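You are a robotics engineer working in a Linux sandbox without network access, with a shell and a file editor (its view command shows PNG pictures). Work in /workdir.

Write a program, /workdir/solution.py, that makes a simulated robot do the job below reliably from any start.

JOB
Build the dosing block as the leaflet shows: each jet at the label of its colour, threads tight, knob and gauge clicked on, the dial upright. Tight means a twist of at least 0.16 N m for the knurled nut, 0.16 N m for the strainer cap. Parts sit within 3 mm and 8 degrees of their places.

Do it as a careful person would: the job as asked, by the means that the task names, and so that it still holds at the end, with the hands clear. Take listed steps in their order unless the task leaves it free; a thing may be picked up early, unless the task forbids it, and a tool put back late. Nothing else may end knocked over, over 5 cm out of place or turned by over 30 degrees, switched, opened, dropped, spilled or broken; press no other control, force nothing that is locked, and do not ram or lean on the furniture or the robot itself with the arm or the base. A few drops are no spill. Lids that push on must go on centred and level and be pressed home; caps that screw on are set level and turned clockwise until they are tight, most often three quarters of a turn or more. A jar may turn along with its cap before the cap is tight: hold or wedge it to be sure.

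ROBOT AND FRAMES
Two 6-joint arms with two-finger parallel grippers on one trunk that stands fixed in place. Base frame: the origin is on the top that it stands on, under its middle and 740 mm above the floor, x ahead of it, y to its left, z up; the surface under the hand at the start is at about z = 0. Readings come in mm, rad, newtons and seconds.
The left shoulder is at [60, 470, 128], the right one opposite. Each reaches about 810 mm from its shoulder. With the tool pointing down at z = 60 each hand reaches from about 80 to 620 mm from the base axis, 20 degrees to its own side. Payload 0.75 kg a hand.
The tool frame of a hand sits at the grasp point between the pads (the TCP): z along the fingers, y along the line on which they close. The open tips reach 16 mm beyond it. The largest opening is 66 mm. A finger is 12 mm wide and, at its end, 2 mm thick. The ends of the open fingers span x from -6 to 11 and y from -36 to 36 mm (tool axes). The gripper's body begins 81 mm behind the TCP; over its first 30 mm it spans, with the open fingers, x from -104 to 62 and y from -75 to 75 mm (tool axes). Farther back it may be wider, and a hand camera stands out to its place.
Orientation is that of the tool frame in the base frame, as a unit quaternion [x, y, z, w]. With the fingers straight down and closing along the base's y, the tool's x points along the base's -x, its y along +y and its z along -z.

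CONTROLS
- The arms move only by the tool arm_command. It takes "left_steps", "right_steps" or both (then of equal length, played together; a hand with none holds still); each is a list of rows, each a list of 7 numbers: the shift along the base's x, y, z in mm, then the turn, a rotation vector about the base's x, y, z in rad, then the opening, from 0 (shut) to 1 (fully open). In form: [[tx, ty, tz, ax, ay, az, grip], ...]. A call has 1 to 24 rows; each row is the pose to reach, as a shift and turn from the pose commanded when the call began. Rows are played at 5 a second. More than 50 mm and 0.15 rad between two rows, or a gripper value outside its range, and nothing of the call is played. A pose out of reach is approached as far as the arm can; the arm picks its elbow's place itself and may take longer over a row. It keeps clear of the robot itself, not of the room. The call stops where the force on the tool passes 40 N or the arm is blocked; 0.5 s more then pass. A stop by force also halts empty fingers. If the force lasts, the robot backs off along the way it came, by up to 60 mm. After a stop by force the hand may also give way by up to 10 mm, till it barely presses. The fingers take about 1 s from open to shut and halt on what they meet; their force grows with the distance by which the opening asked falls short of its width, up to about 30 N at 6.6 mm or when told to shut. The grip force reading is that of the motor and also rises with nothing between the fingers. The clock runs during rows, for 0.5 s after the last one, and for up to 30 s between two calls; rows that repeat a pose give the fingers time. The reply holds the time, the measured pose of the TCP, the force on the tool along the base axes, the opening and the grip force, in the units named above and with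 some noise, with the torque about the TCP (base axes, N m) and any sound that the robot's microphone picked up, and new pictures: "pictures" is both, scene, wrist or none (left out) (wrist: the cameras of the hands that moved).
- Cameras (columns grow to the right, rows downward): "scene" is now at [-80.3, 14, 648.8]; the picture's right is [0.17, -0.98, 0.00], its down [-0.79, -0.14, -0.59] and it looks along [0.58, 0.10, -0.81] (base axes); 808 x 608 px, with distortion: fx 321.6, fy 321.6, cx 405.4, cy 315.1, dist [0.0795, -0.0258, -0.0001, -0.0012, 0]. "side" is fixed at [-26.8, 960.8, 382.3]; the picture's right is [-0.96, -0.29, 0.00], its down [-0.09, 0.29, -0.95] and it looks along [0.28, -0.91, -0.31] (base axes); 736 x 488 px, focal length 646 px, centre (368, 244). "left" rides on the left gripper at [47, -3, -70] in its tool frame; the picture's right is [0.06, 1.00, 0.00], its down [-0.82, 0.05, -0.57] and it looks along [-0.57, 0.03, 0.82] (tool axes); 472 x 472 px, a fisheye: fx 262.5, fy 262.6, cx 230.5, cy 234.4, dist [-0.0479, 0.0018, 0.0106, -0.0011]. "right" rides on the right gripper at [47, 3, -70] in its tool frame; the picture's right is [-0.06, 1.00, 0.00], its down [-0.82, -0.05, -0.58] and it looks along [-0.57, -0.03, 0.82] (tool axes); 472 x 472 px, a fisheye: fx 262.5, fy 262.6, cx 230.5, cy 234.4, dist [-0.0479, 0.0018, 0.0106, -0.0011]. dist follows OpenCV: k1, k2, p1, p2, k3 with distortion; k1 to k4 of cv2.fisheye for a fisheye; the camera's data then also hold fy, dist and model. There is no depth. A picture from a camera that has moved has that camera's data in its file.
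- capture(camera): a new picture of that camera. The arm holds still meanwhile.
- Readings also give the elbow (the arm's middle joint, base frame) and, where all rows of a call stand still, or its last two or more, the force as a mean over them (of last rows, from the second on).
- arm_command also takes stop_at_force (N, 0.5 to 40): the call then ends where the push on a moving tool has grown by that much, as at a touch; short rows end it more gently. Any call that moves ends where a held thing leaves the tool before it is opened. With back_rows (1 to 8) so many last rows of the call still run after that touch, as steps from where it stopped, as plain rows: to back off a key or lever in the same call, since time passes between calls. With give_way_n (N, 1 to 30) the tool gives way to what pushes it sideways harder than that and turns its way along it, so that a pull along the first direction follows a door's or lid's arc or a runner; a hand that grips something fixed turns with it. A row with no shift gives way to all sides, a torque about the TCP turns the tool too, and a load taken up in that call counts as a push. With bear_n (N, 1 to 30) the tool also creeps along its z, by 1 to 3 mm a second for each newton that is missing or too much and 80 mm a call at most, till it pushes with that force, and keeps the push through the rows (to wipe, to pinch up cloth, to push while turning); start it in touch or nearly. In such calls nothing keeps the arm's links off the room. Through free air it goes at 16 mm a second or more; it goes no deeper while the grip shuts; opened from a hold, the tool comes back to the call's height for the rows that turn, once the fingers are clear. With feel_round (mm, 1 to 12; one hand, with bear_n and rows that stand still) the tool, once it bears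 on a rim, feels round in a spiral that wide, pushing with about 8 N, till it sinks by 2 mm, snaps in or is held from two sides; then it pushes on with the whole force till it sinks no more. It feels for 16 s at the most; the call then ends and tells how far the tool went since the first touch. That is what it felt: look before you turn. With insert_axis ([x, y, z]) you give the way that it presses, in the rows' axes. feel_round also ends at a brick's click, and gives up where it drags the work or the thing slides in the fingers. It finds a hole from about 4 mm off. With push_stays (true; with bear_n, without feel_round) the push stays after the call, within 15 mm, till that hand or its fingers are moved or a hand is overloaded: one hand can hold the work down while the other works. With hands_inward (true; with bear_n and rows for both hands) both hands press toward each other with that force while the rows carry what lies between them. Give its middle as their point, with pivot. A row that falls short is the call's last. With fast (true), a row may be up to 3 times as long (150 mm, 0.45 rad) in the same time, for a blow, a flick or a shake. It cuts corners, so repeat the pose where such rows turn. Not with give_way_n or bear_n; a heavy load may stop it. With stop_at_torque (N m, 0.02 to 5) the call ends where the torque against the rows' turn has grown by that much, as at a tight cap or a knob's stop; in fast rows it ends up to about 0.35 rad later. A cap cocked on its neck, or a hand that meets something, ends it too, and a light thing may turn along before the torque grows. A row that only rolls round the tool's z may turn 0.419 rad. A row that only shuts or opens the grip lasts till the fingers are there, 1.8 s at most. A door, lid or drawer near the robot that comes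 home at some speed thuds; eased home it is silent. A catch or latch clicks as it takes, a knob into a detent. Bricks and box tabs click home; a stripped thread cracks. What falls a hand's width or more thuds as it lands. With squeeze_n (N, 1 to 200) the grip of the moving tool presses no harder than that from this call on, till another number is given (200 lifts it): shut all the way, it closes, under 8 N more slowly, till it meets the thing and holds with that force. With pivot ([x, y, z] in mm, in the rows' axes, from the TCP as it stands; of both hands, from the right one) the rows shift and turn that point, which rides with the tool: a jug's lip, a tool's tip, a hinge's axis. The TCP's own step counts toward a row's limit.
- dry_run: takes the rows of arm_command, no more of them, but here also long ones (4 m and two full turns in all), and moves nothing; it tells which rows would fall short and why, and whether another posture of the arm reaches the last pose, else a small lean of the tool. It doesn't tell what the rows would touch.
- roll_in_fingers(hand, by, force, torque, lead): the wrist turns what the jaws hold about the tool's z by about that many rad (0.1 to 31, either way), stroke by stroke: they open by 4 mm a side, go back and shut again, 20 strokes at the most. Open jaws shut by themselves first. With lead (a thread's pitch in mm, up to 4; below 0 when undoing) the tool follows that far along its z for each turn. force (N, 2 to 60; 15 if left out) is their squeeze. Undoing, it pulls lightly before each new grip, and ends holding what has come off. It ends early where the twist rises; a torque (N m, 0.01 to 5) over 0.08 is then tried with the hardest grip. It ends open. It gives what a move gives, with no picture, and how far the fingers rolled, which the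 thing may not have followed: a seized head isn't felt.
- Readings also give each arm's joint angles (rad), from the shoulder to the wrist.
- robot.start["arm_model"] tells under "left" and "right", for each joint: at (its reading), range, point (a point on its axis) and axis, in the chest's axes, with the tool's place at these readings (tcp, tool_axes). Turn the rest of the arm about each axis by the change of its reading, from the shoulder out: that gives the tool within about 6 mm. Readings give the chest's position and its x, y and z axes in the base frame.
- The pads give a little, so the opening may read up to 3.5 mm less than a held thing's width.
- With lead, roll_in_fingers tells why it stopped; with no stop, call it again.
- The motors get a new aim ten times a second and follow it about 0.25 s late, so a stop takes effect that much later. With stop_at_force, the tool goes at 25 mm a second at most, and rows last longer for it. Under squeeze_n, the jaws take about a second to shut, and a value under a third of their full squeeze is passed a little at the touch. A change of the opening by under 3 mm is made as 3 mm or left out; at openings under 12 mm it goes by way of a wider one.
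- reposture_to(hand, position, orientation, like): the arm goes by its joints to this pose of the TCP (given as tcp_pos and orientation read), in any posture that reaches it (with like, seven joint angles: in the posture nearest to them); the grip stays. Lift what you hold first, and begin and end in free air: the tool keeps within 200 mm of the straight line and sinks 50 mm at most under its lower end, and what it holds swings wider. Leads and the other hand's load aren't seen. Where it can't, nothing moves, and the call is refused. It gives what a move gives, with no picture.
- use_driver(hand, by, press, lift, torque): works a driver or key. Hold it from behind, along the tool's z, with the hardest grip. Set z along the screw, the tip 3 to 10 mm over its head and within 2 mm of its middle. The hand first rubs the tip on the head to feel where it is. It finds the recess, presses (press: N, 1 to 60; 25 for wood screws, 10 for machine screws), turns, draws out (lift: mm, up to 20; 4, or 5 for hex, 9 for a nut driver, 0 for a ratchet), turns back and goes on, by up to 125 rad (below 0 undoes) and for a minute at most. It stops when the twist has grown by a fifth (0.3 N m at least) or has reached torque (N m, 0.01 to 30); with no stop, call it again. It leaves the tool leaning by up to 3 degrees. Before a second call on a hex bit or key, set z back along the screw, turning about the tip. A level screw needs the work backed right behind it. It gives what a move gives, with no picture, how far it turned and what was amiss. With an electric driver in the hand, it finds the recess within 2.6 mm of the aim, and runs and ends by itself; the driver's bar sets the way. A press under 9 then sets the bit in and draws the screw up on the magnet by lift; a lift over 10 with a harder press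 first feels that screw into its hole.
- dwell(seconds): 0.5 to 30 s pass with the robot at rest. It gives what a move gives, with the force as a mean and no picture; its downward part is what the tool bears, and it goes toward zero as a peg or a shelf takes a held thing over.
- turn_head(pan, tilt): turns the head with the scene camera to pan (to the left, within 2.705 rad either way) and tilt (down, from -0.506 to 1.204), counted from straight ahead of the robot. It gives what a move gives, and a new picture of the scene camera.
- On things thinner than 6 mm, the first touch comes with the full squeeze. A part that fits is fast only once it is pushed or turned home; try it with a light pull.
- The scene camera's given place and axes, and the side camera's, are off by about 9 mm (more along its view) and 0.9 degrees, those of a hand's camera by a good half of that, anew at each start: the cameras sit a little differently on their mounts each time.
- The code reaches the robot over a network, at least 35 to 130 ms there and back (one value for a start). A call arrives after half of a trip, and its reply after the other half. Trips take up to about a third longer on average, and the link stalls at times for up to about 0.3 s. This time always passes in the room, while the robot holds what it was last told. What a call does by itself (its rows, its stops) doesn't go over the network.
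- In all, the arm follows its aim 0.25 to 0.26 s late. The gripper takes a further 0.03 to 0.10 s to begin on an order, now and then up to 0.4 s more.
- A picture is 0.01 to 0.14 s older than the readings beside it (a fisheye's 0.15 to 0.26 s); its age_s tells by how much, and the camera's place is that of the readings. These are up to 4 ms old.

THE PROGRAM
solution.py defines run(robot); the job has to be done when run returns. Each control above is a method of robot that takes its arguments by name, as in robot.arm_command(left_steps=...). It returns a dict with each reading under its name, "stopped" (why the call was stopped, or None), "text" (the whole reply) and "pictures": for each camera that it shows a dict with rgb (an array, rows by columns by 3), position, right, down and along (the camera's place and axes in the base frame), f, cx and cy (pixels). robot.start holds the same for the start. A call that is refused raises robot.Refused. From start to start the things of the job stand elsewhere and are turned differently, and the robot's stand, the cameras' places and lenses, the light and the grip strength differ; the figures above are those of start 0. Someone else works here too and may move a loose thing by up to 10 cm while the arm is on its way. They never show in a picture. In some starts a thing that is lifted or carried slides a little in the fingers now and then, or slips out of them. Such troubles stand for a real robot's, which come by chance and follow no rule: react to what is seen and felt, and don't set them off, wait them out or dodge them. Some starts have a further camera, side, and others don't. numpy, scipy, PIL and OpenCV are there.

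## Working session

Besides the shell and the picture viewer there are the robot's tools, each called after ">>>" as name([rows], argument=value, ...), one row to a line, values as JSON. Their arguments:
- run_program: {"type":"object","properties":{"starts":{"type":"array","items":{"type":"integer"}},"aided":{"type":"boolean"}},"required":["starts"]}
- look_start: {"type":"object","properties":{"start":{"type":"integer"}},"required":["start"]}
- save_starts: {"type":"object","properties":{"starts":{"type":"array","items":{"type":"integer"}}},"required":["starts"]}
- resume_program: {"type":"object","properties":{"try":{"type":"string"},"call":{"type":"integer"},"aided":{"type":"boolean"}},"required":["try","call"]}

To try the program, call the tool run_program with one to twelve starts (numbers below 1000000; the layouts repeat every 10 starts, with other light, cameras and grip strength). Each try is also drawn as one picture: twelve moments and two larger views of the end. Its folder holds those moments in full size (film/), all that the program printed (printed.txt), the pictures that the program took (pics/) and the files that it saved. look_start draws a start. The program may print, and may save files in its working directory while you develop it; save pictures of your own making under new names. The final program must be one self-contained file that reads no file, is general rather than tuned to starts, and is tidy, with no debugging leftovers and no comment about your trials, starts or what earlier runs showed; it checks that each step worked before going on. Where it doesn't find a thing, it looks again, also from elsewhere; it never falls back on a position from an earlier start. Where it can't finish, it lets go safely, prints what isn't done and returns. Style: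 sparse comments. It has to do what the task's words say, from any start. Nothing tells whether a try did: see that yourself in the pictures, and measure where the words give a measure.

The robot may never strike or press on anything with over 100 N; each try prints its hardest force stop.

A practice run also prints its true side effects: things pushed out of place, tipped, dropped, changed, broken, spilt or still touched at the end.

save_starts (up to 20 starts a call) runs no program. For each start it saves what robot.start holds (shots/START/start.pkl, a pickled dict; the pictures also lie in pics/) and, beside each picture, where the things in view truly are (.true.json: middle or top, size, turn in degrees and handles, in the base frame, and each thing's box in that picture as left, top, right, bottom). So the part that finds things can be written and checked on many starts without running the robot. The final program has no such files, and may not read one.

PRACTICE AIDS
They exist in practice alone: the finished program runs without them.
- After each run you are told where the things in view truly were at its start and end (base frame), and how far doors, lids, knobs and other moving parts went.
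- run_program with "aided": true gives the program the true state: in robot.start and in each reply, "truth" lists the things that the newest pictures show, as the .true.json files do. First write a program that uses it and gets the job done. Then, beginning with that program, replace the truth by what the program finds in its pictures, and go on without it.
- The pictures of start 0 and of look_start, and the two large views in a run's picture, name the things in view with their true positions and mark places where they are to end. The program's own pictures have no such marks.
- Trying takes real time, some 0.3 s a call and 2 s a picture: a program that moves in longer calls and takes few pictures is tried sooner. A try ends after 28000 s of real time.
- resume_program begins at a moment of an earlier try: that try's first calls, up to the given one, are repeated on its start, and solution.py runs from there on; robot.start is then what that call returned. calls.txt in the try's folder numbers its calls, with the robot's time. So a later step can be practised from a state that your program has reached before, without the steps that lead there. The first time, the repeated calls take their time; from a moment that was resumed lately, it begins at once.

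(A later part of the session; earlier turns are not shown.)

```bash
cd /workdir/dev; ls; wc -l p*.py dbg.py; cat p1_vision.py
```

```text
a6.py
ba0.py
ba1.py
build.py
cam.py
dbg.py
fing.py
fing2.py
kin.py
km.py
km2.py
lg.py
lib.py
p1_vision.py
p2_arm.py
p3_parts.py
p4_job.py
poses4.pkl
res.sh
sh1.py
sh2.py
stiff.py
t1.py
t2.py
v1.py
x1.py
x2.py
x3.py
xbase.py
xr.py
xs.py
  359 p1_vision.py
  294 p2_arm.py
  155 p3_parts.py
  332 p4_job.py
   59 dbg.py
 1199 total
"""Builds the dosing block: valves, jets, hose tails, nuts, strainer, cap, gauge, knob.

Each arm first calibrates itself with its hand camera on the block. All parts are then
found, gripped, set and checked by fitting their outlines to the pictures.
Lengths are in mm, angles in rad.
"""
import copy
import itertools
from dataclasses import dataclass

import cv2
import numpy as np
from scipy.optimize import least_squares
from scipy.spatial.transform import Rotation

EX, EY, EZ = np.eye(3)
DOWN = np.diag([-1.0, 1.0, -1.0])


class Trouble(Exception):
    """A step did not work."""


def rot(vector):
    return cv2.Rodrigues(np.asarray(vector, float).reshape(3))[0]


def rotvec(matrix):
    return Rotation.from_matrix(matrix).as_rotvec()


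def norm(vector):
    return float(np.linalg.norm(vector))


def unit(vectors):
    return vectors / np.maximum(np.linalg.norm(vectors, axis=-1, keepdims=True), 1e-9)


def wrap(angle):
    return (angle + np.pi) % (2 * np.pi) - np.pi


def heading(angle):
    return np.array([np.cos(angle), np.sin(angle), 0.0])


def bearing(vector):
    return float(np.arctan2(vector[1], vector[0]))


def swing(start, end):
    """The shortest rotation from one direction to another."""
    axis = np.cross(start, end)
    return rot(unit(axis) * np.arctan2(norm(axis), start @ end))


class Pose:
    def __init__(self, p=(0, 0, 0), R=np.eye(3)):
        self.p, self.R = np.array(p, float), np.array(R, float)

    def __mul__(self, other):
        return Pose(self(other.p), self.R @ other.R)

    def __call__(self, points):
        return np.asarray(points, float) @ self.R.T + self.p

    def inv(self):
        return Pose(-self.p @ self.R, self.R.T)

    def up(self, height):
        return Pose(self.p + height * EZ, self.R)

    def minus(self, other):
        return np.r_[self.p - other.p, rotvec(self.R @ other.R.T)]

    def plus(self, step):
        return Pose(self.p + step[:3], rot(step[3:]) @ self.R)

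    @property
    def axis(self):
        return self.R[:, 2]

    @property
    def tilt(self):
        return float(np.arccos(np.clip(self.R[2, 2], -1, 1)))


def about(centre, step):
    """A shift with a turn about the given point."""
    R = rot(step[3:])
    return Pose(centre + step[:3] - R @ centre, R)


# ---------------------------------------------------------------- pictures

def sample(image, uv):
    flat = np.nan_to_num(uv.reshape(-1, 2), nan=-9).clip(-9, 9999).astype(np.float32)
    count = len(flat)
    flat = np.resize(flat, (-(-count // 256), 256, 2))
    values = cv2.remap(image, flat, None, cv2.INTER_LINEAR)
    return values.reshape(-1, *image.shape[2:])[:count].reshape(uv.shape[:-1] + image.shape[2:])


class View:
    """A picture with its lens, its place, and a mask of what is not hidden by the hand."""

    def __init__(self, picture, gain=np.ones(3)):
        self.pose = Pose(picture["position"], np.array([picture[k] for k in ("right", "down", "along")]).T)
        self.focal = np.array([picture["f"], picture.get("fy", picture["f"])])
        self.middle = np.array([picture["cx"], picture["cy"]])
        self.dist = list(picture.get("dist", [0] * 5))
        self.fisheye = picture.get("model") == "fisheye"
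        self.rgb = cv2.GaussianBlur(picture["rgb"].astype(np.float32), (0, 0), 0.7) * np.float32(gain)
        self.free = np.zeros(self.rgb.shape[:2], np.float32)
        self.free[4:-4, 4:-4] = 1
        if self.fisheye:
            v, u = np.indices(self.free.shape)
            self.free *= np.hypot(u - self.middle[0], v - self.middle[1]) < 0.97 * self.focal[0]
        top = self.free[:len(self.free) // 2] > 0
        self.level = float(np.median(self.rgb[:len(top)][top].mean(1)))

    def at(self, pose):
        view = copy.copy(self)
        view.pose = pose
        return view

    def project(self, points):
        x, y, z = np.moveaxis((points - self.pose.p) @ self.pose.R, -1, 0)
        k = self.dist
        if self.fisheye:
            r = np.maximum(np.hypot(x, y), 1e-9)
            t = np.minimum(np.arctan2(r, z), 1.6)
            scale = t * np.polyval([k[3], k[2], k[1], k[0], 1], t * t) / r
            x, y = x * scale, y * scale
        else:
            x, y = x / np.maximum(z, 1), y / np.maximum(z, 1)
            r2 = np.minimum(x * x + y * y, 2.5)
            scale = np.polyval([k[4], k[1], k[0], 1], r2)
            x, y = (x * scale + 2 * k[2] * x * y + k[3] * (r2 + 2 * x * x),
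                    y * scale + 2 * k[3] * x * y + k[2] * (r2 + 2 * y * y))
        return np.stack([x, y], -1) * self.focal + self.middle

    def colours(self, points):
        return sample(self.rgb, self.project(points))

    def sees(self, points):
        return sample(self.free, self.project(points)) > 0.9

    def scale(self, point):
        """Pixels to a millimetre at that point."""
        return self.focal[0] / norm(point - self.pose.p)


def grid(centre, half, step, turn=0.0):
    line = np.arange(-half, half + step / 2, step)
    return centre + line[None, :, None] * heading(turn) + line[:, None, None] * heading(turn + np.pi / 2)


def chroma(rgb):
    return rgb / (rgb.sum(-1, keepdims=True) + 15)


# ---------------------------------------------------------------- outlines

class Edges:
    """Points on a model's edges: place, direction, outward side, and the change of colour
    that is expected on going outward (zero where it isn't known)."""

    def __init__(self, points, along, outward, tone=(0, 0, 0)):
        self.data = np.stack(np.broadcast_arrays(points, along, outward, np.array(tone, float)), 1)

    @staticmethod
    def of(data):
        return Edges(*data.transpose(1, 0, 2))

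    @staticmethod
    def join(parts):
        return Edges.of(np.concatenate([part.data for part in parts]))

    @property
    def points(self):
        return self.data[:, 0]

    def only(self, keep):
        return Edges.of(self.data[keep])

    def moved(self, pose):
        return Edges(pose(self.points), self.data[:, 1] @ pose.R.T, self.data[:, 2] @ pose.R.T, self.data[:, 3])


def circle(centre, radius, tone=(0, 0, 0), count=28):
    a = np.arange(count) * 2 * np.pi / count
    out = np.c_[np.cos(a), np.sin(a), 0 * a]
    return Edges(centre + radius * out, np.cross(EZ, out), out, tone)


def line(start, end, outward, count, tone=(0, 0, 0)):
    start, end = np.array(start, float), np.array(end, float)
    t = (np.arange(count)[:, None] + 1) / (count + 1)
    return Edges(start + t * (end - start), unit(end - start), np.array(outward, float), tone)


def rectangle(centre, half, step, tone=(0, 0, 0)):
    sides = []
    for sign, (a, b) in itertools.product((1, -1), ((0, 1), (1, 0))):
        out, along = sign * np.eye(3)[a], np.eye(3)[b] * half[b]
        middle = centre + out * half[a]
        sides.append(line(middle - along, middle + along, out, max(3, int(2 * half[b] / step)), tone))
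    return Edges.join(sides)


def hidden(points, eye, pose, layers, margin=0.0):
    """Which points lie behind a stack of cylinders (radius, bottom, top)."""
    inverse = pose.inv()
    points, eye = inverse(points), inverse(eye)
    ray = eye - points
    rise = np.where(abs(ray[:, 2]) < 1e-6, 1e-6, ray[:, 2])
    nearest = -(points[:, :2] * ray[:, :2]).sum(1) / np.maximum((ray[:, :2] ** 2).sum(1), 1e-9)
    result = np.zeros(len(points), bool)
    for radius, bottom, top in layers:
        ends = np.sort([(z - points[:, 2]) / rise for z in (bottom - margin, top + margin)], 0)
        first, last = np.maximum(ends[0], 0), np.minimum(ends[1], 1)
        t = np.clip(nearest, first, last)[:, None]
        result |= (first < last) & (np.linalg.norm((points + t * ray)[:, :2], axis=1) < radius + margin)
    return result


@dataclass
class Match:
    motion: Pose
    score: float
    seen: float
    info: np.ndarray


def trace(view, edges, reach):
    """Looks across each edge point for the edge in the picture."""
    points, along, outward, tone = edges.data.transpose(1, 0, 2)
    uv = view.project(points)
    normal = unit(view.project(points + 0.1 * along) - uv)[:, ::-1] * [1, -1]
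    normal *= np.where(((view.project(points + 0.1 * outward) - uv) * normal).sum(1) < 0, -1, 1)[:, None]
    steps = np.arange(-reach - 1, reach + 1.01, 0.25)
    profile = sample(view.rgb, uv[:, None] + normal[:, None] * steps[:, None])
    level = (profile[:, 6:] + profile[:, :-6]).mean(2, keepdims=True) / 2
    change = (profile[:, 6:] - profile[:, :-6]) * np.sqrt(140 / (level + 20))
    steps = steps[3:-3]
    strength = np.where(tone.any(1)[:, None], (change * tone[:, None]).sum(2), np.linalg.norm(change, axis=2) / 1.7)
    peak = np.zeros(strength.shape, bool)
    peak[:, 1:-1] = (strength[:, 1:-1] >= strength[:, 2:]) & (strength[:, 1:-1] > strength[:, :-2])
    merit = np.sqrt(strength.clip(0)) * peak * np.exp(-0.5 * (steps / reach) ** 2)
    best, rows = merit.argmax(1).clip(1, len(steps) - 2), np.arange(len(uv))
    a, b, c = (strength[rows, best + k] for k in (-1, 0, 1))
    offset = steps[best] + 0.125 * np.clip((a - c) / np.minimum(a - 2 * b + c, -1e-6), -1, 1)
    found = uv + normal * offset[:, None]
    return found, normal, (merit[rows, best] > 0) & (b > 7) & (sample(view.free, found) > 0.9)


def align(view, edges, centre, spread, reaches, basis=np.eye(6)):
    """Moves a model rigidly till its edges lie on the picture's. The spread is the expected
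    size of the shift and of the turn about the centre, along the columns of the basis."""
    scale = basis * np.asarray(spread, float)
    x, info, score = np.zeros(6), np.eye(6), 0.0
    shown = edges
    for reach in reaches:
        shown = edges.only(view.sees(about(centre, scale @ x)(edges.points)))
        if len(shown.points) < 8:
            return Match(Pose(), 0.0, 0.0, np.zeros((6, 6)))
        found, normal, good = trace(view, shown.moved(about(centre, scale @ x)), reach)

        def misfit(x):
            return ((view.project(about(centre, scale @ x)(shown.points)) - found) * normal).sum(1)

        error = misfit(x)
        slope = np.array([misfit(x + 1e-3 * e) - error for e in np.eye(6)]).T / 1e-3
        start = x
        for width in (reach / 2, reach / 3, reach / 5, reach / 5):
            weight = good / (1 + ((error + slope @ (x - start)) / width) ** 2) / max(0.8, reach / 4) ** 2
            info = slope.T @ (slope * weight[:, None])
            x = np.linalg.solve(info + np.eye(6), slope.T @ (weight * (slope @ start - error)))
        score = float(np.mean(good & (abs(misfit(x)) < 0.9)))
    inverse = np.linalg.pinv(scale)
    return Match(about(centre, scale @ x), score, len(shown.points) / len(edges.points), inverse.T @ info @ inverse)


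# ---------------------------------------------------------------- the block

LABEL_TONES = {"green": (0.5, -0.6, 0.1), "blue": (0.6, 0.1, -0.7), "red": (-0.7, 0.35, 0.35)}
LIGHTER = np.full(3, 1 / 3)
OFF_BRASS = (-0.7, -0.2, 0.3)
BLOCK_TINT = np.array([0.88, 1.0, 1.09])
PITCH, ROW, DECK = 75.0, 36.0, 33.0
PORTS = [np.array([k * PITCH, ROW, DECK + 27.0]) for k in (-1, 0, 1)]
STRAINER_PORT = np.array([-PITCH, -ROW, DECK + 16.7])
SPINDLE = np.array([0.0, -ROW, DECK + 5.6])
SOCKET = np.array([PITCH, -ROW, DECK + 12.6])
LABELS = [np.array([k * PITCH, 4.0, DECK]) for k in (-1, 0, 1)]
BOSSES = [(Pose(p), [(r, DECK - p[2], h)]) for p, r, h in
          [*((p, 14.5, 0) for p in PORTS), (STRAINER_PORT, 14.5, 0), (SOCKET, 10.7, 0), (SPINDLE, 11, 0)]]
BOSSES.append((Pose(SPINDLE), [(4, 0, 12)]))


class Block:
    def __init__(self, pose, colours):
        self.pose, self.colours = pose, colours
        parts = [rectangle(p, (31, 7.2), 4, LABEL_TONES[c]) for p, c in zip(LABELS, colours)]
        for port in (*PORTS, STRAINER_PORT):
            parts += [circle(port, 10.5, LIGHTER), circle(port, 14.5, -LIGHTER)]
        parts += [circle(SOCKET, 5.6, (0.7, 0.3, -0.2), 16), circle(SOCKET, 10.7, OFF_BRASS),
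                  circle(SPINDLE, 11.0, OFF_BRASS), rectangle((DECK - 2.1) * EZ, (111.9, 65.8), 6)]
        self.edges = Edges.join(parts)

    def outline(self, view, things=()):
        edges = self.edges.moved(self.pose)
        covered = np.zeros(len(edges.points), bool)
        for pose, layers in BOSSES:
            covered |= hidden(edges.points, view.pose.p, self.pose * pose, layers, -0.4)
        for thing in things:
            covered |= hidden(edges.points, view.pose.p, thing.pose, thing.kind.layers, 1.5)
        return edges.only(~covered)

    def white_balance(self, view):
        points = self.pose([[x, y, DECK] for x in (-45, -38, -30, 30, 38, 45) for y in (-50, -35, -20, 25, 40, 55)])
        grey = np.median(view.colours(points[view.sees(points)]), 0) / BLOCK_TINT
        return grey.mean() / grey


def label_rows(view, centre, half):
    """The likeliest places for a row of three labels, as blocks facing either way."""
    step, found = 2.0, []
    for turn in np.arange(0, np.pi, np.pi / 40):
        points = grid(np.r_[centre[:2], DECK], half + 110, step, turn)
        r, g, b = np.moveaxis(chroma(view.colours(points)) * view.sees(points)[..., None], -1, 0)
        maps = {}
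        for colour, tint in (("green", g - (r + b) / 2), ("blue", b - (r + g) / 2), ("red", r - (g + b) / 2)):
            bar = cv2.blur(tint, (27, 5))
            maps[colour] = (bar - np.maximum(np.roll(bar, 8, 0), np.roll(bar, -8, 0))).clip(0, 0.15) + 0.004
        for colours in itertools.permutations(maps):
            merit = np.prod([np.roll(maps[c], -int(k * PITCH / step), 1) for k, c in zip((-1, 0, 1), colours)], 0)
            merit = cv2.GaussianBlur(merit, (0, 0), 1)[55:-55, 55:-55]
            at = np.unravel_index(merit.argmax(), merit.shape)
            found.append((merit[at], points[55:-55, 55:-55][at], turn, colours))
    _, middle, turn, colours = max(found, key=lambda entry: entry[0])
    poses = [Pose(middle, rot(angle * EZ)) * Pose(-LABELS[1]) for angle in (turn, turn + np.pi)]
    return [Block(poses[0], colours), Block(poses[1], colours[::-1])]


def find_block(view, centre, half, things=(), colours=None):
    """The block as this picture shows it, and how well it matches."""
    results = []
    for block in label_rows(view, centre, half):
        if colours in (None, block.colours):
            sharp = view.scale(block.pose.p)
            reaches = [max(1.5, mm * sharp) for mm in (9, 9, 7, 5, 3, 2, 1.2, 1.2)]
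            tilt = 0.06 if view.fisheye else 0.015
            match = align(view, block.outline(view, things), block.pose.p, (8, 8, 10, tilt, tilt, 0.06), reaches)
            block.pose = match.motion * block.pose
            results.append((match.score * min(1, match.seen / 0.3), block))
    return max(results, key=lambda entry: entry[0], default=(0.0, None))
```

```bash
cd /workdir/dev; cat p2_arm.py
```

```text
# ---------------------------------------------------------------- arms

JOINTS = [0, 1, 3, 4, 5, 6]
FULL_GAP, TIP = 66.0, 16.0
TIP_FRONT, TIP_BACK = 7.9, -1.65
PAD = (TIP_FRONT + TIP_BACK) / 2
CRUISE = 180.0


def finger_edges(gap):
    parts = []
    for side in (1, -1):
        front, back = (np.array([x, side * gap / 2, TIP]) for x in (TIP_FRONT, TIP_BACK))
        parts += [line(front, back, -side * EY, 5, LIGHTER),
                  line(back, back + [-12.2, side * 3.2, -36], -side * EY, 14, LIGHTER),
                  line(front + [0, side * 3.1, 0], front + [5.1, side * 10.8, -22], EX + EZ, 14, LIGHTER)]
    return Edges.join(parts)


def finger_hull(gap, side, rises):
    """Corners of a finger's cross-sections, at these distances from its tip."""
    return np.array([[x, side * (gap / 2 + y), TIP - h] for h in rises
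                     for x in (TIP_FRONT + 0.3 * h, TIP_BACK - 0.38 * h) for y in (0, 3 + 0.4 * h)])


class Chain:
    """The joints of one arm."""

    def __init__(self, start, side):
        model = start["arm_model"][side]
        chest = Pose(start["chest position"], np.array(start["chest axes"]).T)
        self.at, self.range = np.array(model["at"])[JOINTS], np.array(model["range"])[JOINTS]
        self.points = chest(np.array(model["point"])[JOINTS])
        self.axes = unit(np.array(model["axis"])[JOINTS] @ chest.R.T)
        self.tool = chest * Pose(model["tcp"], Rotation.from_matrix(np.array(model["tool_axes"]).T).as_matrix())
        self.shoulder = self.points[0]

    def forward(self, joints):
        """The tool's pose and its change with each joint."""
        link, axes, points = Pose(), [], []
        for axis, point, turn in zip(self.axes, self.points, joints - self.at):
            axes.append(link.R @ axis)
            points.append(link(point))
            R = rot(axis * turn)
            link = link * Pose(point - R @ point, R)
        pose = link * self.tool
        return pose, np.r_[np.cross(axes, pose.p - points).T, np.transpose(axes)]

    def inverse(self, target):
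        """The joint angles for a pose, or None where it is out of reach."""
        joints = self.at.copy()
        joints[0] += self.axes[0, 2] * wrap(bearing(target.p - self.shoulder) - bearing(self.tool.p - self.shoulder))
        pose, slope = self.forward(joints)
        joints[5] += bearing(pose.R.T @ target.R[:, 0]) * np.sign(slope[3:, 5] @ pose.axis)
        for _ in range(16):
            pose, slope = self.forward(joints)
            step = np.linalg.lstsq(slope, target.minus(pose), rcond=None)[0]
            joints += step * min(1, 0.4 / max(abs(step).max(), 1e-9))
            if abs(step).max() < 1e-5:
                joints[5] = wrap(joints[5])
                inside = (joints > self.range[:, 0] + 0.08) & (joints < self.range[:, 1] - 0.08)
                return joints if inside.all() and joints[2] > 0.36 else None
        return None


class Arm:
    """An arm with its hand and camera. Poses are true ones, as far as it is calibrated."""

    def __init__(self, robot, side):
        self.robot, self.side = robot, side
        self.chain = Chain(robot.start, side)
        self.errors = np.zeros(11)
        self.gain = np.ones(3)
        self.note(robot.start)
        self.grip, self.drag = self.gap, 4.0
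        self.mount = self.nominal = None

    def note(self, reply):
        self.reply = reply
        self.joints = np.array(reply[self.side + "_joint angles"])[JOINTS]
        self.read = Pose(reply[self.side + "_tcp_pos"], Rotation.from_quat(reply[self.side + "_orientation"]).as_matrix())
        self.gap = reply[self.side + "_opening"]
        self.force = np.array(reply[self.side + "_ft_force"])
        return reply

    def correction(self, joints, errors):
        """From the read pose to the true one, by the joints' offsets, their sag and the base's shift."""
        pose, slope = self.chain.forward(joints)
        bent = joints + errors[:6]
        bent[1:3] += errors[6:8] * slope[2, 1:3] / 400
        return Pose(errors[8:]) * self.chain.forward(bent)[0] * pose.inv()

    @property
    def pose(self):
        return self.correction(self.joints, self.errors) * self.read

    def solve(self, target):
        """The joint readings at which the tool is at the target, or None."""
        joints = self.joints
        for _ in range(2):
            joints = self.chain.inverse(self.correction(joints, self.errors).inv() * target)
            if joints is None:
                break
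        return joints

    def leaned(self, target, most=0.7):
        """The pose with the least outward lean that makes it reachable, or None."""
        across = heading(bearing(target.p - self.chain.shoulder) - np.pi / 2)
        for lean in np.arange(0, most + 0.01, 0.04):
            pose = Pose(target.p, rot(across * lean) @ target.R)
            if self.solve(pose) is not None:
                return pose
        return None

    def play(self, steps, grip=None, **options):
        """Plays shifts and turns, each counted from the present command."""
        self.grip = self.grip if grip is None else float(np.clip(grip, 0, FULL_GAP))
        rows = [[*map(float, step), self.grip / FULL_GAP] for step in steps]
        return self.note(self.robot.arm_command(**{self.side + "_steps": rows}, **options))

    def shift(self, step, stride=30.0, **options):
        count = int(max(1, np.ceil(norm(step[:3]) / stride), np.ceil(norm(step[3:]) / 0.12)))
        for rows in np.array_split(np.arange(count), -(-count // 20)):
            reply = self.play([step * (i + 1) / count for i in range(len(rows))], **options)
            if reply["stopped"]:
                break
        return reply

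    def error(self, target):
        """The shift and turn that the readings have to make for the tool to be at the target."""
        return (self.read * self.pose.inv() * target).minus(self.read)

    def move(self, target, stride=30.0):
        if self.shift(self.error(target), stride)["stopped"]:
            raise Trouble(f"the {self.side} arm was stopped on its way")

    def rise(self, height):
        for _ in range(4):
            if self.pose.p[2] > height - 12:
                return
            self.move(self.leaned(self.pose.up(height - self.pose.p[2])) or self.pose.up(20))

    def sweep(self, target):
        """Goes by the joints, which keeps them within their ranges."""
        end = self.solve(target)
        if end is None:
            raise Trouble(f"the {self.side} arm cannot reach there")
        start, last = self.joints, self.read
        path = [self.chain.forward(start + (end - start) * t)[0] for t in np.linspace(0, 1, 9)]
        steps = np.array([a.minus(b) for a, b in zip(path, path[1:])])
        count = int(8 * np.linalg.norm(steps.reshape(8, 2, 3) / [[36], [0.125]], axis=2).max()) + 1
        path = [self.chain.forward(start + (end - start) * (i + 1) / count)[0] for i in range(count)]
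        for first in range(0, count, 20):
            rows = path[first:first + 20]
            if self.play([pose.minus(last) for pose in rows])["stopped"]:
                raise Trouble(f"the {self.side} arm was stopped on its way")
            last = rows[-1]

    def travel(self, target, height=CRUISE):
        self.rise(height)
        self.sweep(self.leaned(target.up(max(0, height - target.p[2]))) or target)
        if target.p[2] < height:
            self.move(target)

    def park(self):
        rest = Pose(self.chain.shoulder * [1, 1, 0] + [260, 0, 230], DOWN)
        if norm(rest.p - self.pose.p) > 60:
            self.travel(rest, 220)

    def lower(self, target, point, push=6.0, stride=14.0):
        """Lowers the tool in shortening steps and steers the given point of it by the readings.
        Tells whether it touched something before it got there."""
        for _ in range(60):
            error = np.r_[target(point) - self.pose(point), target.minus(self.pose)[3:]]
            say("  lower", error * [1, 1, 1, 57.3, 57.3, 57.3], self.force, self.drag)  #D
            if error[2] > -0.7:
                break
            step = error * [0.7, 0.7, 0, 0.4, 0.4, 0.4]
            step[:3] -= np.cross(step[3:], self.pose.R @ point)
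            step[2] = -np.clip(-0.55 * error[2], 1.2 if norm(error[:2]) < 0.8 else 0.6, stride)
            if self.play([step])["stopped"] or self.force[2] > self.drag + push:
                return True
        return False

    def approach(self, target, point):
        """Comes down through free air, and notes the drag of the joints on the way."""
        forces = []
        while self.pose.p[2] > target.p[2] + 5 and len(forces) < 12:
            error = target.minus(self.pose)
            self.move(self.pose.plus(error * [0.9, 0.9, 0.65, 0.7, 0.7, 0.7]), 14)
            forces.append(self.force[2])
        self.drag = float(np.clip(max(forces[-2:], default=self.drag), 1, 9))
        return self.lower(target, point)

    def set_gap(self, gap, **options):
        self.play(np.zeros((4, 6)), gap, **options)

    def look(self):
        picture = self.play(np.zeros((2, 6)), pictures="wrist")["pictures"][self.side]
        view = View(picture, self.gain)
        if self.nominal is None:
            self.mount = self.nominal = self.read.inv() * view.pose
        self.read.R = view.pose.R @ self.nominal.R.T
        in_hand = view.at(self.mount)
        view.free[int(view.middle[1] + 0.45 * view.focal[1]):] = 0
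        for side in (1, -1):
            corners = in_hand.project(finger_hull(self.gap - 1.5, side, np.arange(-1, 70, 5)))
            cv2.fillConvexPoly(view.free, cv2.convexHull(corners.round().astype(np.int32)), 0)
        return view.at(self.pose * self.mount)


# ---------------------------------------------------------------- calibration

ARM_SPREAD = [0.02, 0.02, 0.03, 0.03, 0.05, 0.05, 0.006, 0.006, 1, 1, 1]
MOUNT_SPREAD = [5, 5, 5, 0.012, 0.012, 0.012]


def weights(info, floor):
    return np.linalg.cholesky(np.linalg.inv(np.linalg.pinv(info) + np.diag(floor) ** 2)).T


class Calibration:
    """Fits an arm's errors and its camera's mount to pictures of the block and of the fingers."""

    def __init__(self, arm, block, known):
        self.arm, self.block, self.home = arm, block, block.pose
        self.spread = np.r_[ARM_SPREAD, MOUNT_SPREAD, [0.5, 0.5, 0.2, 1e-3, 1e-3, 2e-3] if known else [50, 50, 0.2, 1e-3, 1e-3, 0.2]]
        self.shots, self.views, self.fingers = [], [], None

    def add(self, view):
        arm = self.arm
        score, seen = find_block(view, self.block.pose.p, 60, colours=self.block.colours)
        say("calibration picture", score)  #D
        if score > 0.5:
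            match = align(view, seen.outline(view), seen.pose.p, (5, 5, 5, 0.05, 0.05, 0.05), (2, 1.5, 1.5))
            self.shots.append((arm.joints, arm.read, view.pose.inv() * match.motion * seen.pose,
                               weights(match.info, [0.3] * 3 + [0.002] * 3)))
            self.views.append(view)
            self.fit()

    def add_fingers(self):
        view = self.views[0].at(self.arm.mount)
        view.rgb = np.max([v.rgb for v in self.views], 0)
        view.free = np.ones_like(view.free)
        match = align(view, finger_edges(self.arm.gap), np.zeros(3), (4, 4, 4, 0.01, 0.01, 0.01), (14, 10, 7, 4, 3, 2, 2))
        say("fingers", match.score, match.motion.minus(Pose()) * [1, 1, 1, 57.3, 57.3, 57.3])  #D
        if match.score > 0.7:
            self.fingers = match.motion.inv() * self.arm.mount, weights(match.info, [0.5] * 3 + [0.004] * 3)
            self.fit()

    def unpack(self, x):
        x = x * self.spread
        return x[:11], self.arm.nominal.plus(x[11:17]), self.home.plus(x[17:])

    def misfit(self, x):
        errors, mount, block = self.unpack(x)
        rows = [weight @ (self.arm.correction(joints, errors) * read * mount * seen).minus(block)
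                for joints, read, seen, weight in self.shots]
        if self.fingers:
            seen, weight = self.fingers
            rows.append(weight @ (mount * seen.inv()).minus(Pose()))
        return np.concatenate([x, *rows])

    def fit(self):
        result = least_squares(self.misfit, np.zeros(len(self.spread)), loss="soft_l1", f_scale=3)
        self.arm.errors, self.arm.mount, self.block.pose = self.unpack(result.x)
        self.error = float(np.sqrt(np.mean(result.fun[len(self.spread):] ** 2)))
        say("fit", self.error, self.arm.errors[:8] * 1000, self.arm.errors[8:], (result.x * self.spread)[11:] * ([1, 1, 1, 57.3, 57.3, 57.3] * 2))  #D


def calibrate(arm, block, known):
    """Looks at the block from several sides. Unless it is known, the block's pose is fitted too."""
    if not known:
        block.pose = Pose(block.pose.p * [1, 1, 0], rot(bearing(block.pose.R[:, 0]) * EZ))
    calibration = Calibration(arm, block, known)
    arm.set_gap(FULL_GAP)
    for roll, out, aside, distance in ((0, 0, 0, 170), (1.2, 0.3, 0, 150), (2.4, 0, 0.25, 130), (0.6, 0.1, -0.3, 110),
                                       (-0.6, 0.35, 0.2, 110), (-2.4, 0.15, 0, 130), (-1.3, 0, -0.2, 150), (0, 0, 0, 100)):
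        middle = block.pose(DECK * EZ)
        azimuth = bearing(middle - arm.chain.shoulder)
        for lean in np.arange(out, 1.0, 0.08):
            R = rot(azimuth * EZ) @ rot([aside, -lean, 0]) @ rot(roll * EZ) @ DOWN
            pose = Pose(middle - R[:, 2] * distance / R[2, 2] ** 2, R)
            if arm.solve(pose) is not None:
                arm.travel(pose, 140 if calibration.shots else CRUISE)
                calibration.add(arm.look())
                break
        if len(calibration.shots) == 1:
            arm.gain = arm.gain * block.white_balance(calibration.views[0].at(arm.pose * arm.mount))
    if len(calibration.shots) < 5:
        raise Trouble(f"the {arm.side} hand's camera does not find the block")
    calibration.add_fingers()
```

```bash
cd /workdir/dev; cat p3_parts.py
```

```text
# ---------------------------------------------------------------- parts

@dataclass(frozen=True)
class Kind:
    """A round part, from its foot up."""
    name: str
    layers: tuple      # radius, bottom, top
    rings: tuple       # further visible circles: radius, height
    hue: tuple         # ranges for the colour of its upper face
    saturation: tuple
    value: tuple       # relative to the surroundings
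    face: int          # the layer that has this face
    held: int          # the layer that is gripped
    tips: float        # height of the fingertips when gripping

    @property
    def height(self):
        return max([top for _, _, top in self.layers] + [z for _, z in self.rings])

    @property
    def radius(self):
        return max(radius for radius, _, _ in self.layers)

    @property
    def width(self):
        return 2 * self.layers[self.held][0]

    def likeness(self, rgb, level):
        hue, saturation, value = np.moveaxis(cv2.cvtColor(rgb.reshape(-1, 1, 3), cv2.COLOR_RGB2HSV).reshape(rgb.shape), -1, 0)
        hue = (hue + 60) % 360 - 60
        margins = [np.minimum(x - low, high - x) / soft for x, (low, high), soft in
                   ((hue, self.hue, 5), (saturation, self.saturation, 0.08), (value / level, self.value, 0.12))]
        return np.clip(np.min(margins, 0) + 0.5, 0, 1)


ANY, VIVID, PALE, BRIGHT = (-99, 999), (0.3, 9), (-9, 0.2), (1.1, 99)
VALVE = Kind("check valve", ((9.5, 0, 13.7), (12.45, 13.7, 26)), ((6.35, 26),), ANY, PALE, BRIGHT, 1, 1, 16.5)
JETS = {colour: Kind(colour + " jet", ((5.5, 0, 6.5), (8.75, 6.5, 17)), ((1.0, 17),), hue, VIVID, ANY, 1, 1, 9.0)
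        for colour, hue in (("red", (-30, 12)), ("green", (95, 160)), ("blue", (198, 245)))}
TAIL = Kind("hose tail", ((12.75, 0, 13), (5.25, 13, 43)), ((3.45, 43),), (26, 48), (0.4, 9), ANY, 0, 1, 17.0)
NUT = Kind("knurled nut", ((19.3, 0, 38),), ((6.9, 38),), ANY, (-9, 0.45), (-9, 0.85), 0, 0, 14.0)
STRAINER = Kind("mesh strainer", ((9.85, 0, 40),), ((9.85, 8.5), (9.85, 36.4)), ANY, PALE, BRIGHT, 0, 0, 22.0)
CAP = Kind("strainer cap", ((18.9, 0, 40.8),), ((16.0, 44),), (160, 195), VIVID, ANY, 0, 0, 17.0)
KNOB = Kind("flow knob", ((16.9, 0, 18.6),), ((15.1, 21),), (44, 68), (0.4, 9), ANY, 0, 0, 7.0)
GAUGE = Kind("gauge", ((4.8, 0, 17.8), (21.95, 17.8, 37.2)), ((20.05, 38), (1.3, 38)), ANY, PALE, BRIGHT, 1, 1, 21.0)
KINDS = [VALVE, *JETS.values(), TAIL, NUT, STRAINER, CAP, KNOB, GAUGE]


class Thing:
    def __init__(self, kind, pose):
        self.kind, self.pose, self.score = kind, pose, 0.0

    @property
    def middle(self):
        return self.pose(self.kind.height / 2 * EZ)

    def outline(self, view, others=()):
        eye, parts = self.pose.inv()(view.pose.p), []
        for radius, bottom, top in self.kind.layers:
            parts += [circle(z * EZ, radius, count=int(12 + 1.6 * radius)) for z in (bottom, top)]
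            for side in (1, -1) if norm(eye[:2]) > radius else ():
                out = heading(bearing(eye) + side * np.arccos(radius / norm(eye[:2])))
                parts.append(line(radius * out + bottom * EZ, radius * out + top * EZ, out, int(1 + (top - bottom) / 5)))
        parts += [circle(z * EZ, radius, count=int(8 + 2 * radius)) for radius, z in self.kind.rings]
        edges = Edges.join(parts).moved(self.pose)
        covered = hidden(edges.points, view.pose.p, self.pose, self.kind.layers, -0.25)
        if eye[2] < self.kind.height:
            covered |= self.pose.inv()(edges.points)[:, 2] > self.kind.height - 0.1
        for other in others:
            if other is not self:
                covered |= hidden(edges.points, view.pose.p, other.pose, other.kind.layers, 0.5)
        return edges.only(~covered)

    def fit(self, view, spread, reaches, others=(), basis=np.eye(6)):
        """Moves the thing to where the picture shows it. The reaches are in mm."""
        sharp = view.scale(self.middle)
        match = align(view, self.outline(view, others), self.middle, spread, [max(1.5, mm * sharp) for mm in reaches], basis)
        self.pose, self.score = match.motion * self.pose, match.score * min(1, match.seen / 0.45)
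        return match

    def colour_share(self, view):
        """How much of its upper face, or of its side if it lies, has its kind's colour."""
        radius, bottom, top = self.kind.layers[self.kind.face]
        if abs(self.pose.axis[2]) > 0.7:
            points = self.pose(circle((top if self.pose.axis[2] > 0 else bottom) * EZ, 0.78 * radius).points)
        else:
            toward = unit(view.pose.p - self.middle + 100 * EZ)
            toward = unit(toward - self.pose.axis * (toward @ self.pose.axis))
            points = np.array([self.pose(z * EZ) + radius * rot(self.pose.axis * turn) @ toward
                               for z in np.linspace(bottom + 1.5, top - 1.5, 6) for turn in (-0.5, 0, 0.5)])
        points = points[view.sees(points)]
        return float(self.kind.likeness(view.colours(points), view.level).mean()) if len(points) > 8 else 0.0


def blobs(view, kind, centre, half, height, count):
    """Places where a patch of the kind's colour and size shows at that height."""
    step, radius = 1.5, kind.layers[kind.face][0]
    points = grid(np.r_[centre[:2], height], half + 2 * radius, step)
    seen = view.sees(points).astype(np.float32)
    like = kind.likeness(view.colours(points), view.level) * seen
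    distance = np.linalg.norm(grid(np.zeros(3), step * np.ceil((radius + 7) / step), step), axis=2)
    shares = []
    for inner, outer in ((0.5 * radius, radius), (radius + 1.5, radius + 7)):
        ring = ((distance >= inner) & (distance <= outer)).astype(np.float32)
        shares.append(cv2.filter2D(like, -1, ring) / np.maximum(cv2.filter2D(seen, -1, ring), 0.7 * ring.sum()))
    merit = (shares[0] - shares[1]) * (np.linalg.norm((points - centre)[..., :2], axis=2) < half)
    peaks = np.argwhere((merit == cv2.dilate(merit, np.ones((11, 11)))) & (merit > 0.2))
    return [points[tuple(peak)] for peak in sorted(peaks, key=lambda peak: -merit[tuple(peak)])[:count]]


def standing(view, kind, top, floor):
    """The thing fitted as standing, from a rough place of its upper face."""
    thing = Thing(kind, Pose(np.r_[top[:2], floor]))
    thing.fit(view, (3, 3, 2, 1e-4, 1e-4, 1e-4), (5, 4, 3, 2))
    thing.fit(view, (2, 2, 4, 0.03, 0.03, 1e-4), (2, 1.5, 1, 0.7))
    return thing


def lying(view, kind, middle, floor):
    """The thing fitted as lying on its side."""
    radius, bottom, top = kind.layers[kind.face]
    trials = []
    for turn in np.arange(0, 2 * np.pi, np.pi / 6):
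        R = swing(EZ, heading(turn))
        thing = Thing(kind, Pose(np.r_[middle[:2], floor + radius] - R[:, 2] * (bottom + top) / 2, R))
        for reaches in ((5, 4, 3), (2, 1.5)):
            thing.fit(view, (3, 3, 2, 0.05, 0.05, 0.3), reaches)
        trials.append(thing)
    thing = max(trials, key=lambda trial: trial.score)
    thing.fit(view, (2, 2, 3, 0.1, 0.1, 0.1), (1.5, 1, 0.7))
    return thing


def detect(view, kind, centre, half, floor=2.0, fallen=False):
    """The things of this kind that the picture shows round the centre."""
    found = []
    radius, _, top = kind.layers[kind.face]
    for place in blobs(view, kind, centre, half, floor + (radius if fallen else top), 6):
        thing = (lying if fallen else standing)(view, kind, place, floor)
        if thing.score > (0.65 if fallen else 0.56) and thing.colour_share(view) > 0.45:
            found.append(thing)
    return found


def dial_top(view, gauge):
    """The direction in which the dial's top lies, from its red needle at zero."""
    turns = np.radians(np.arange(360))
    points = gauge.pose([[r * heading(turn) + GAUGE.height * EZ for turn in turns] for r in np.arange(3, 10, 0.5)])
    red, green, _ = np.moveaxis(view.colours(points), -1, 0)
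    redness = ((red - green) * view.sees(points)).mean(0)
    redness = (redness - np.median(redness) - 0.4 * (redness.max() - np.median(redness))).clip(0)
    needle = np.angle((redness * np.exp(1j * turns)).sum())
    return gauge.pose.R @ heading(needle - np.radians(130))
```

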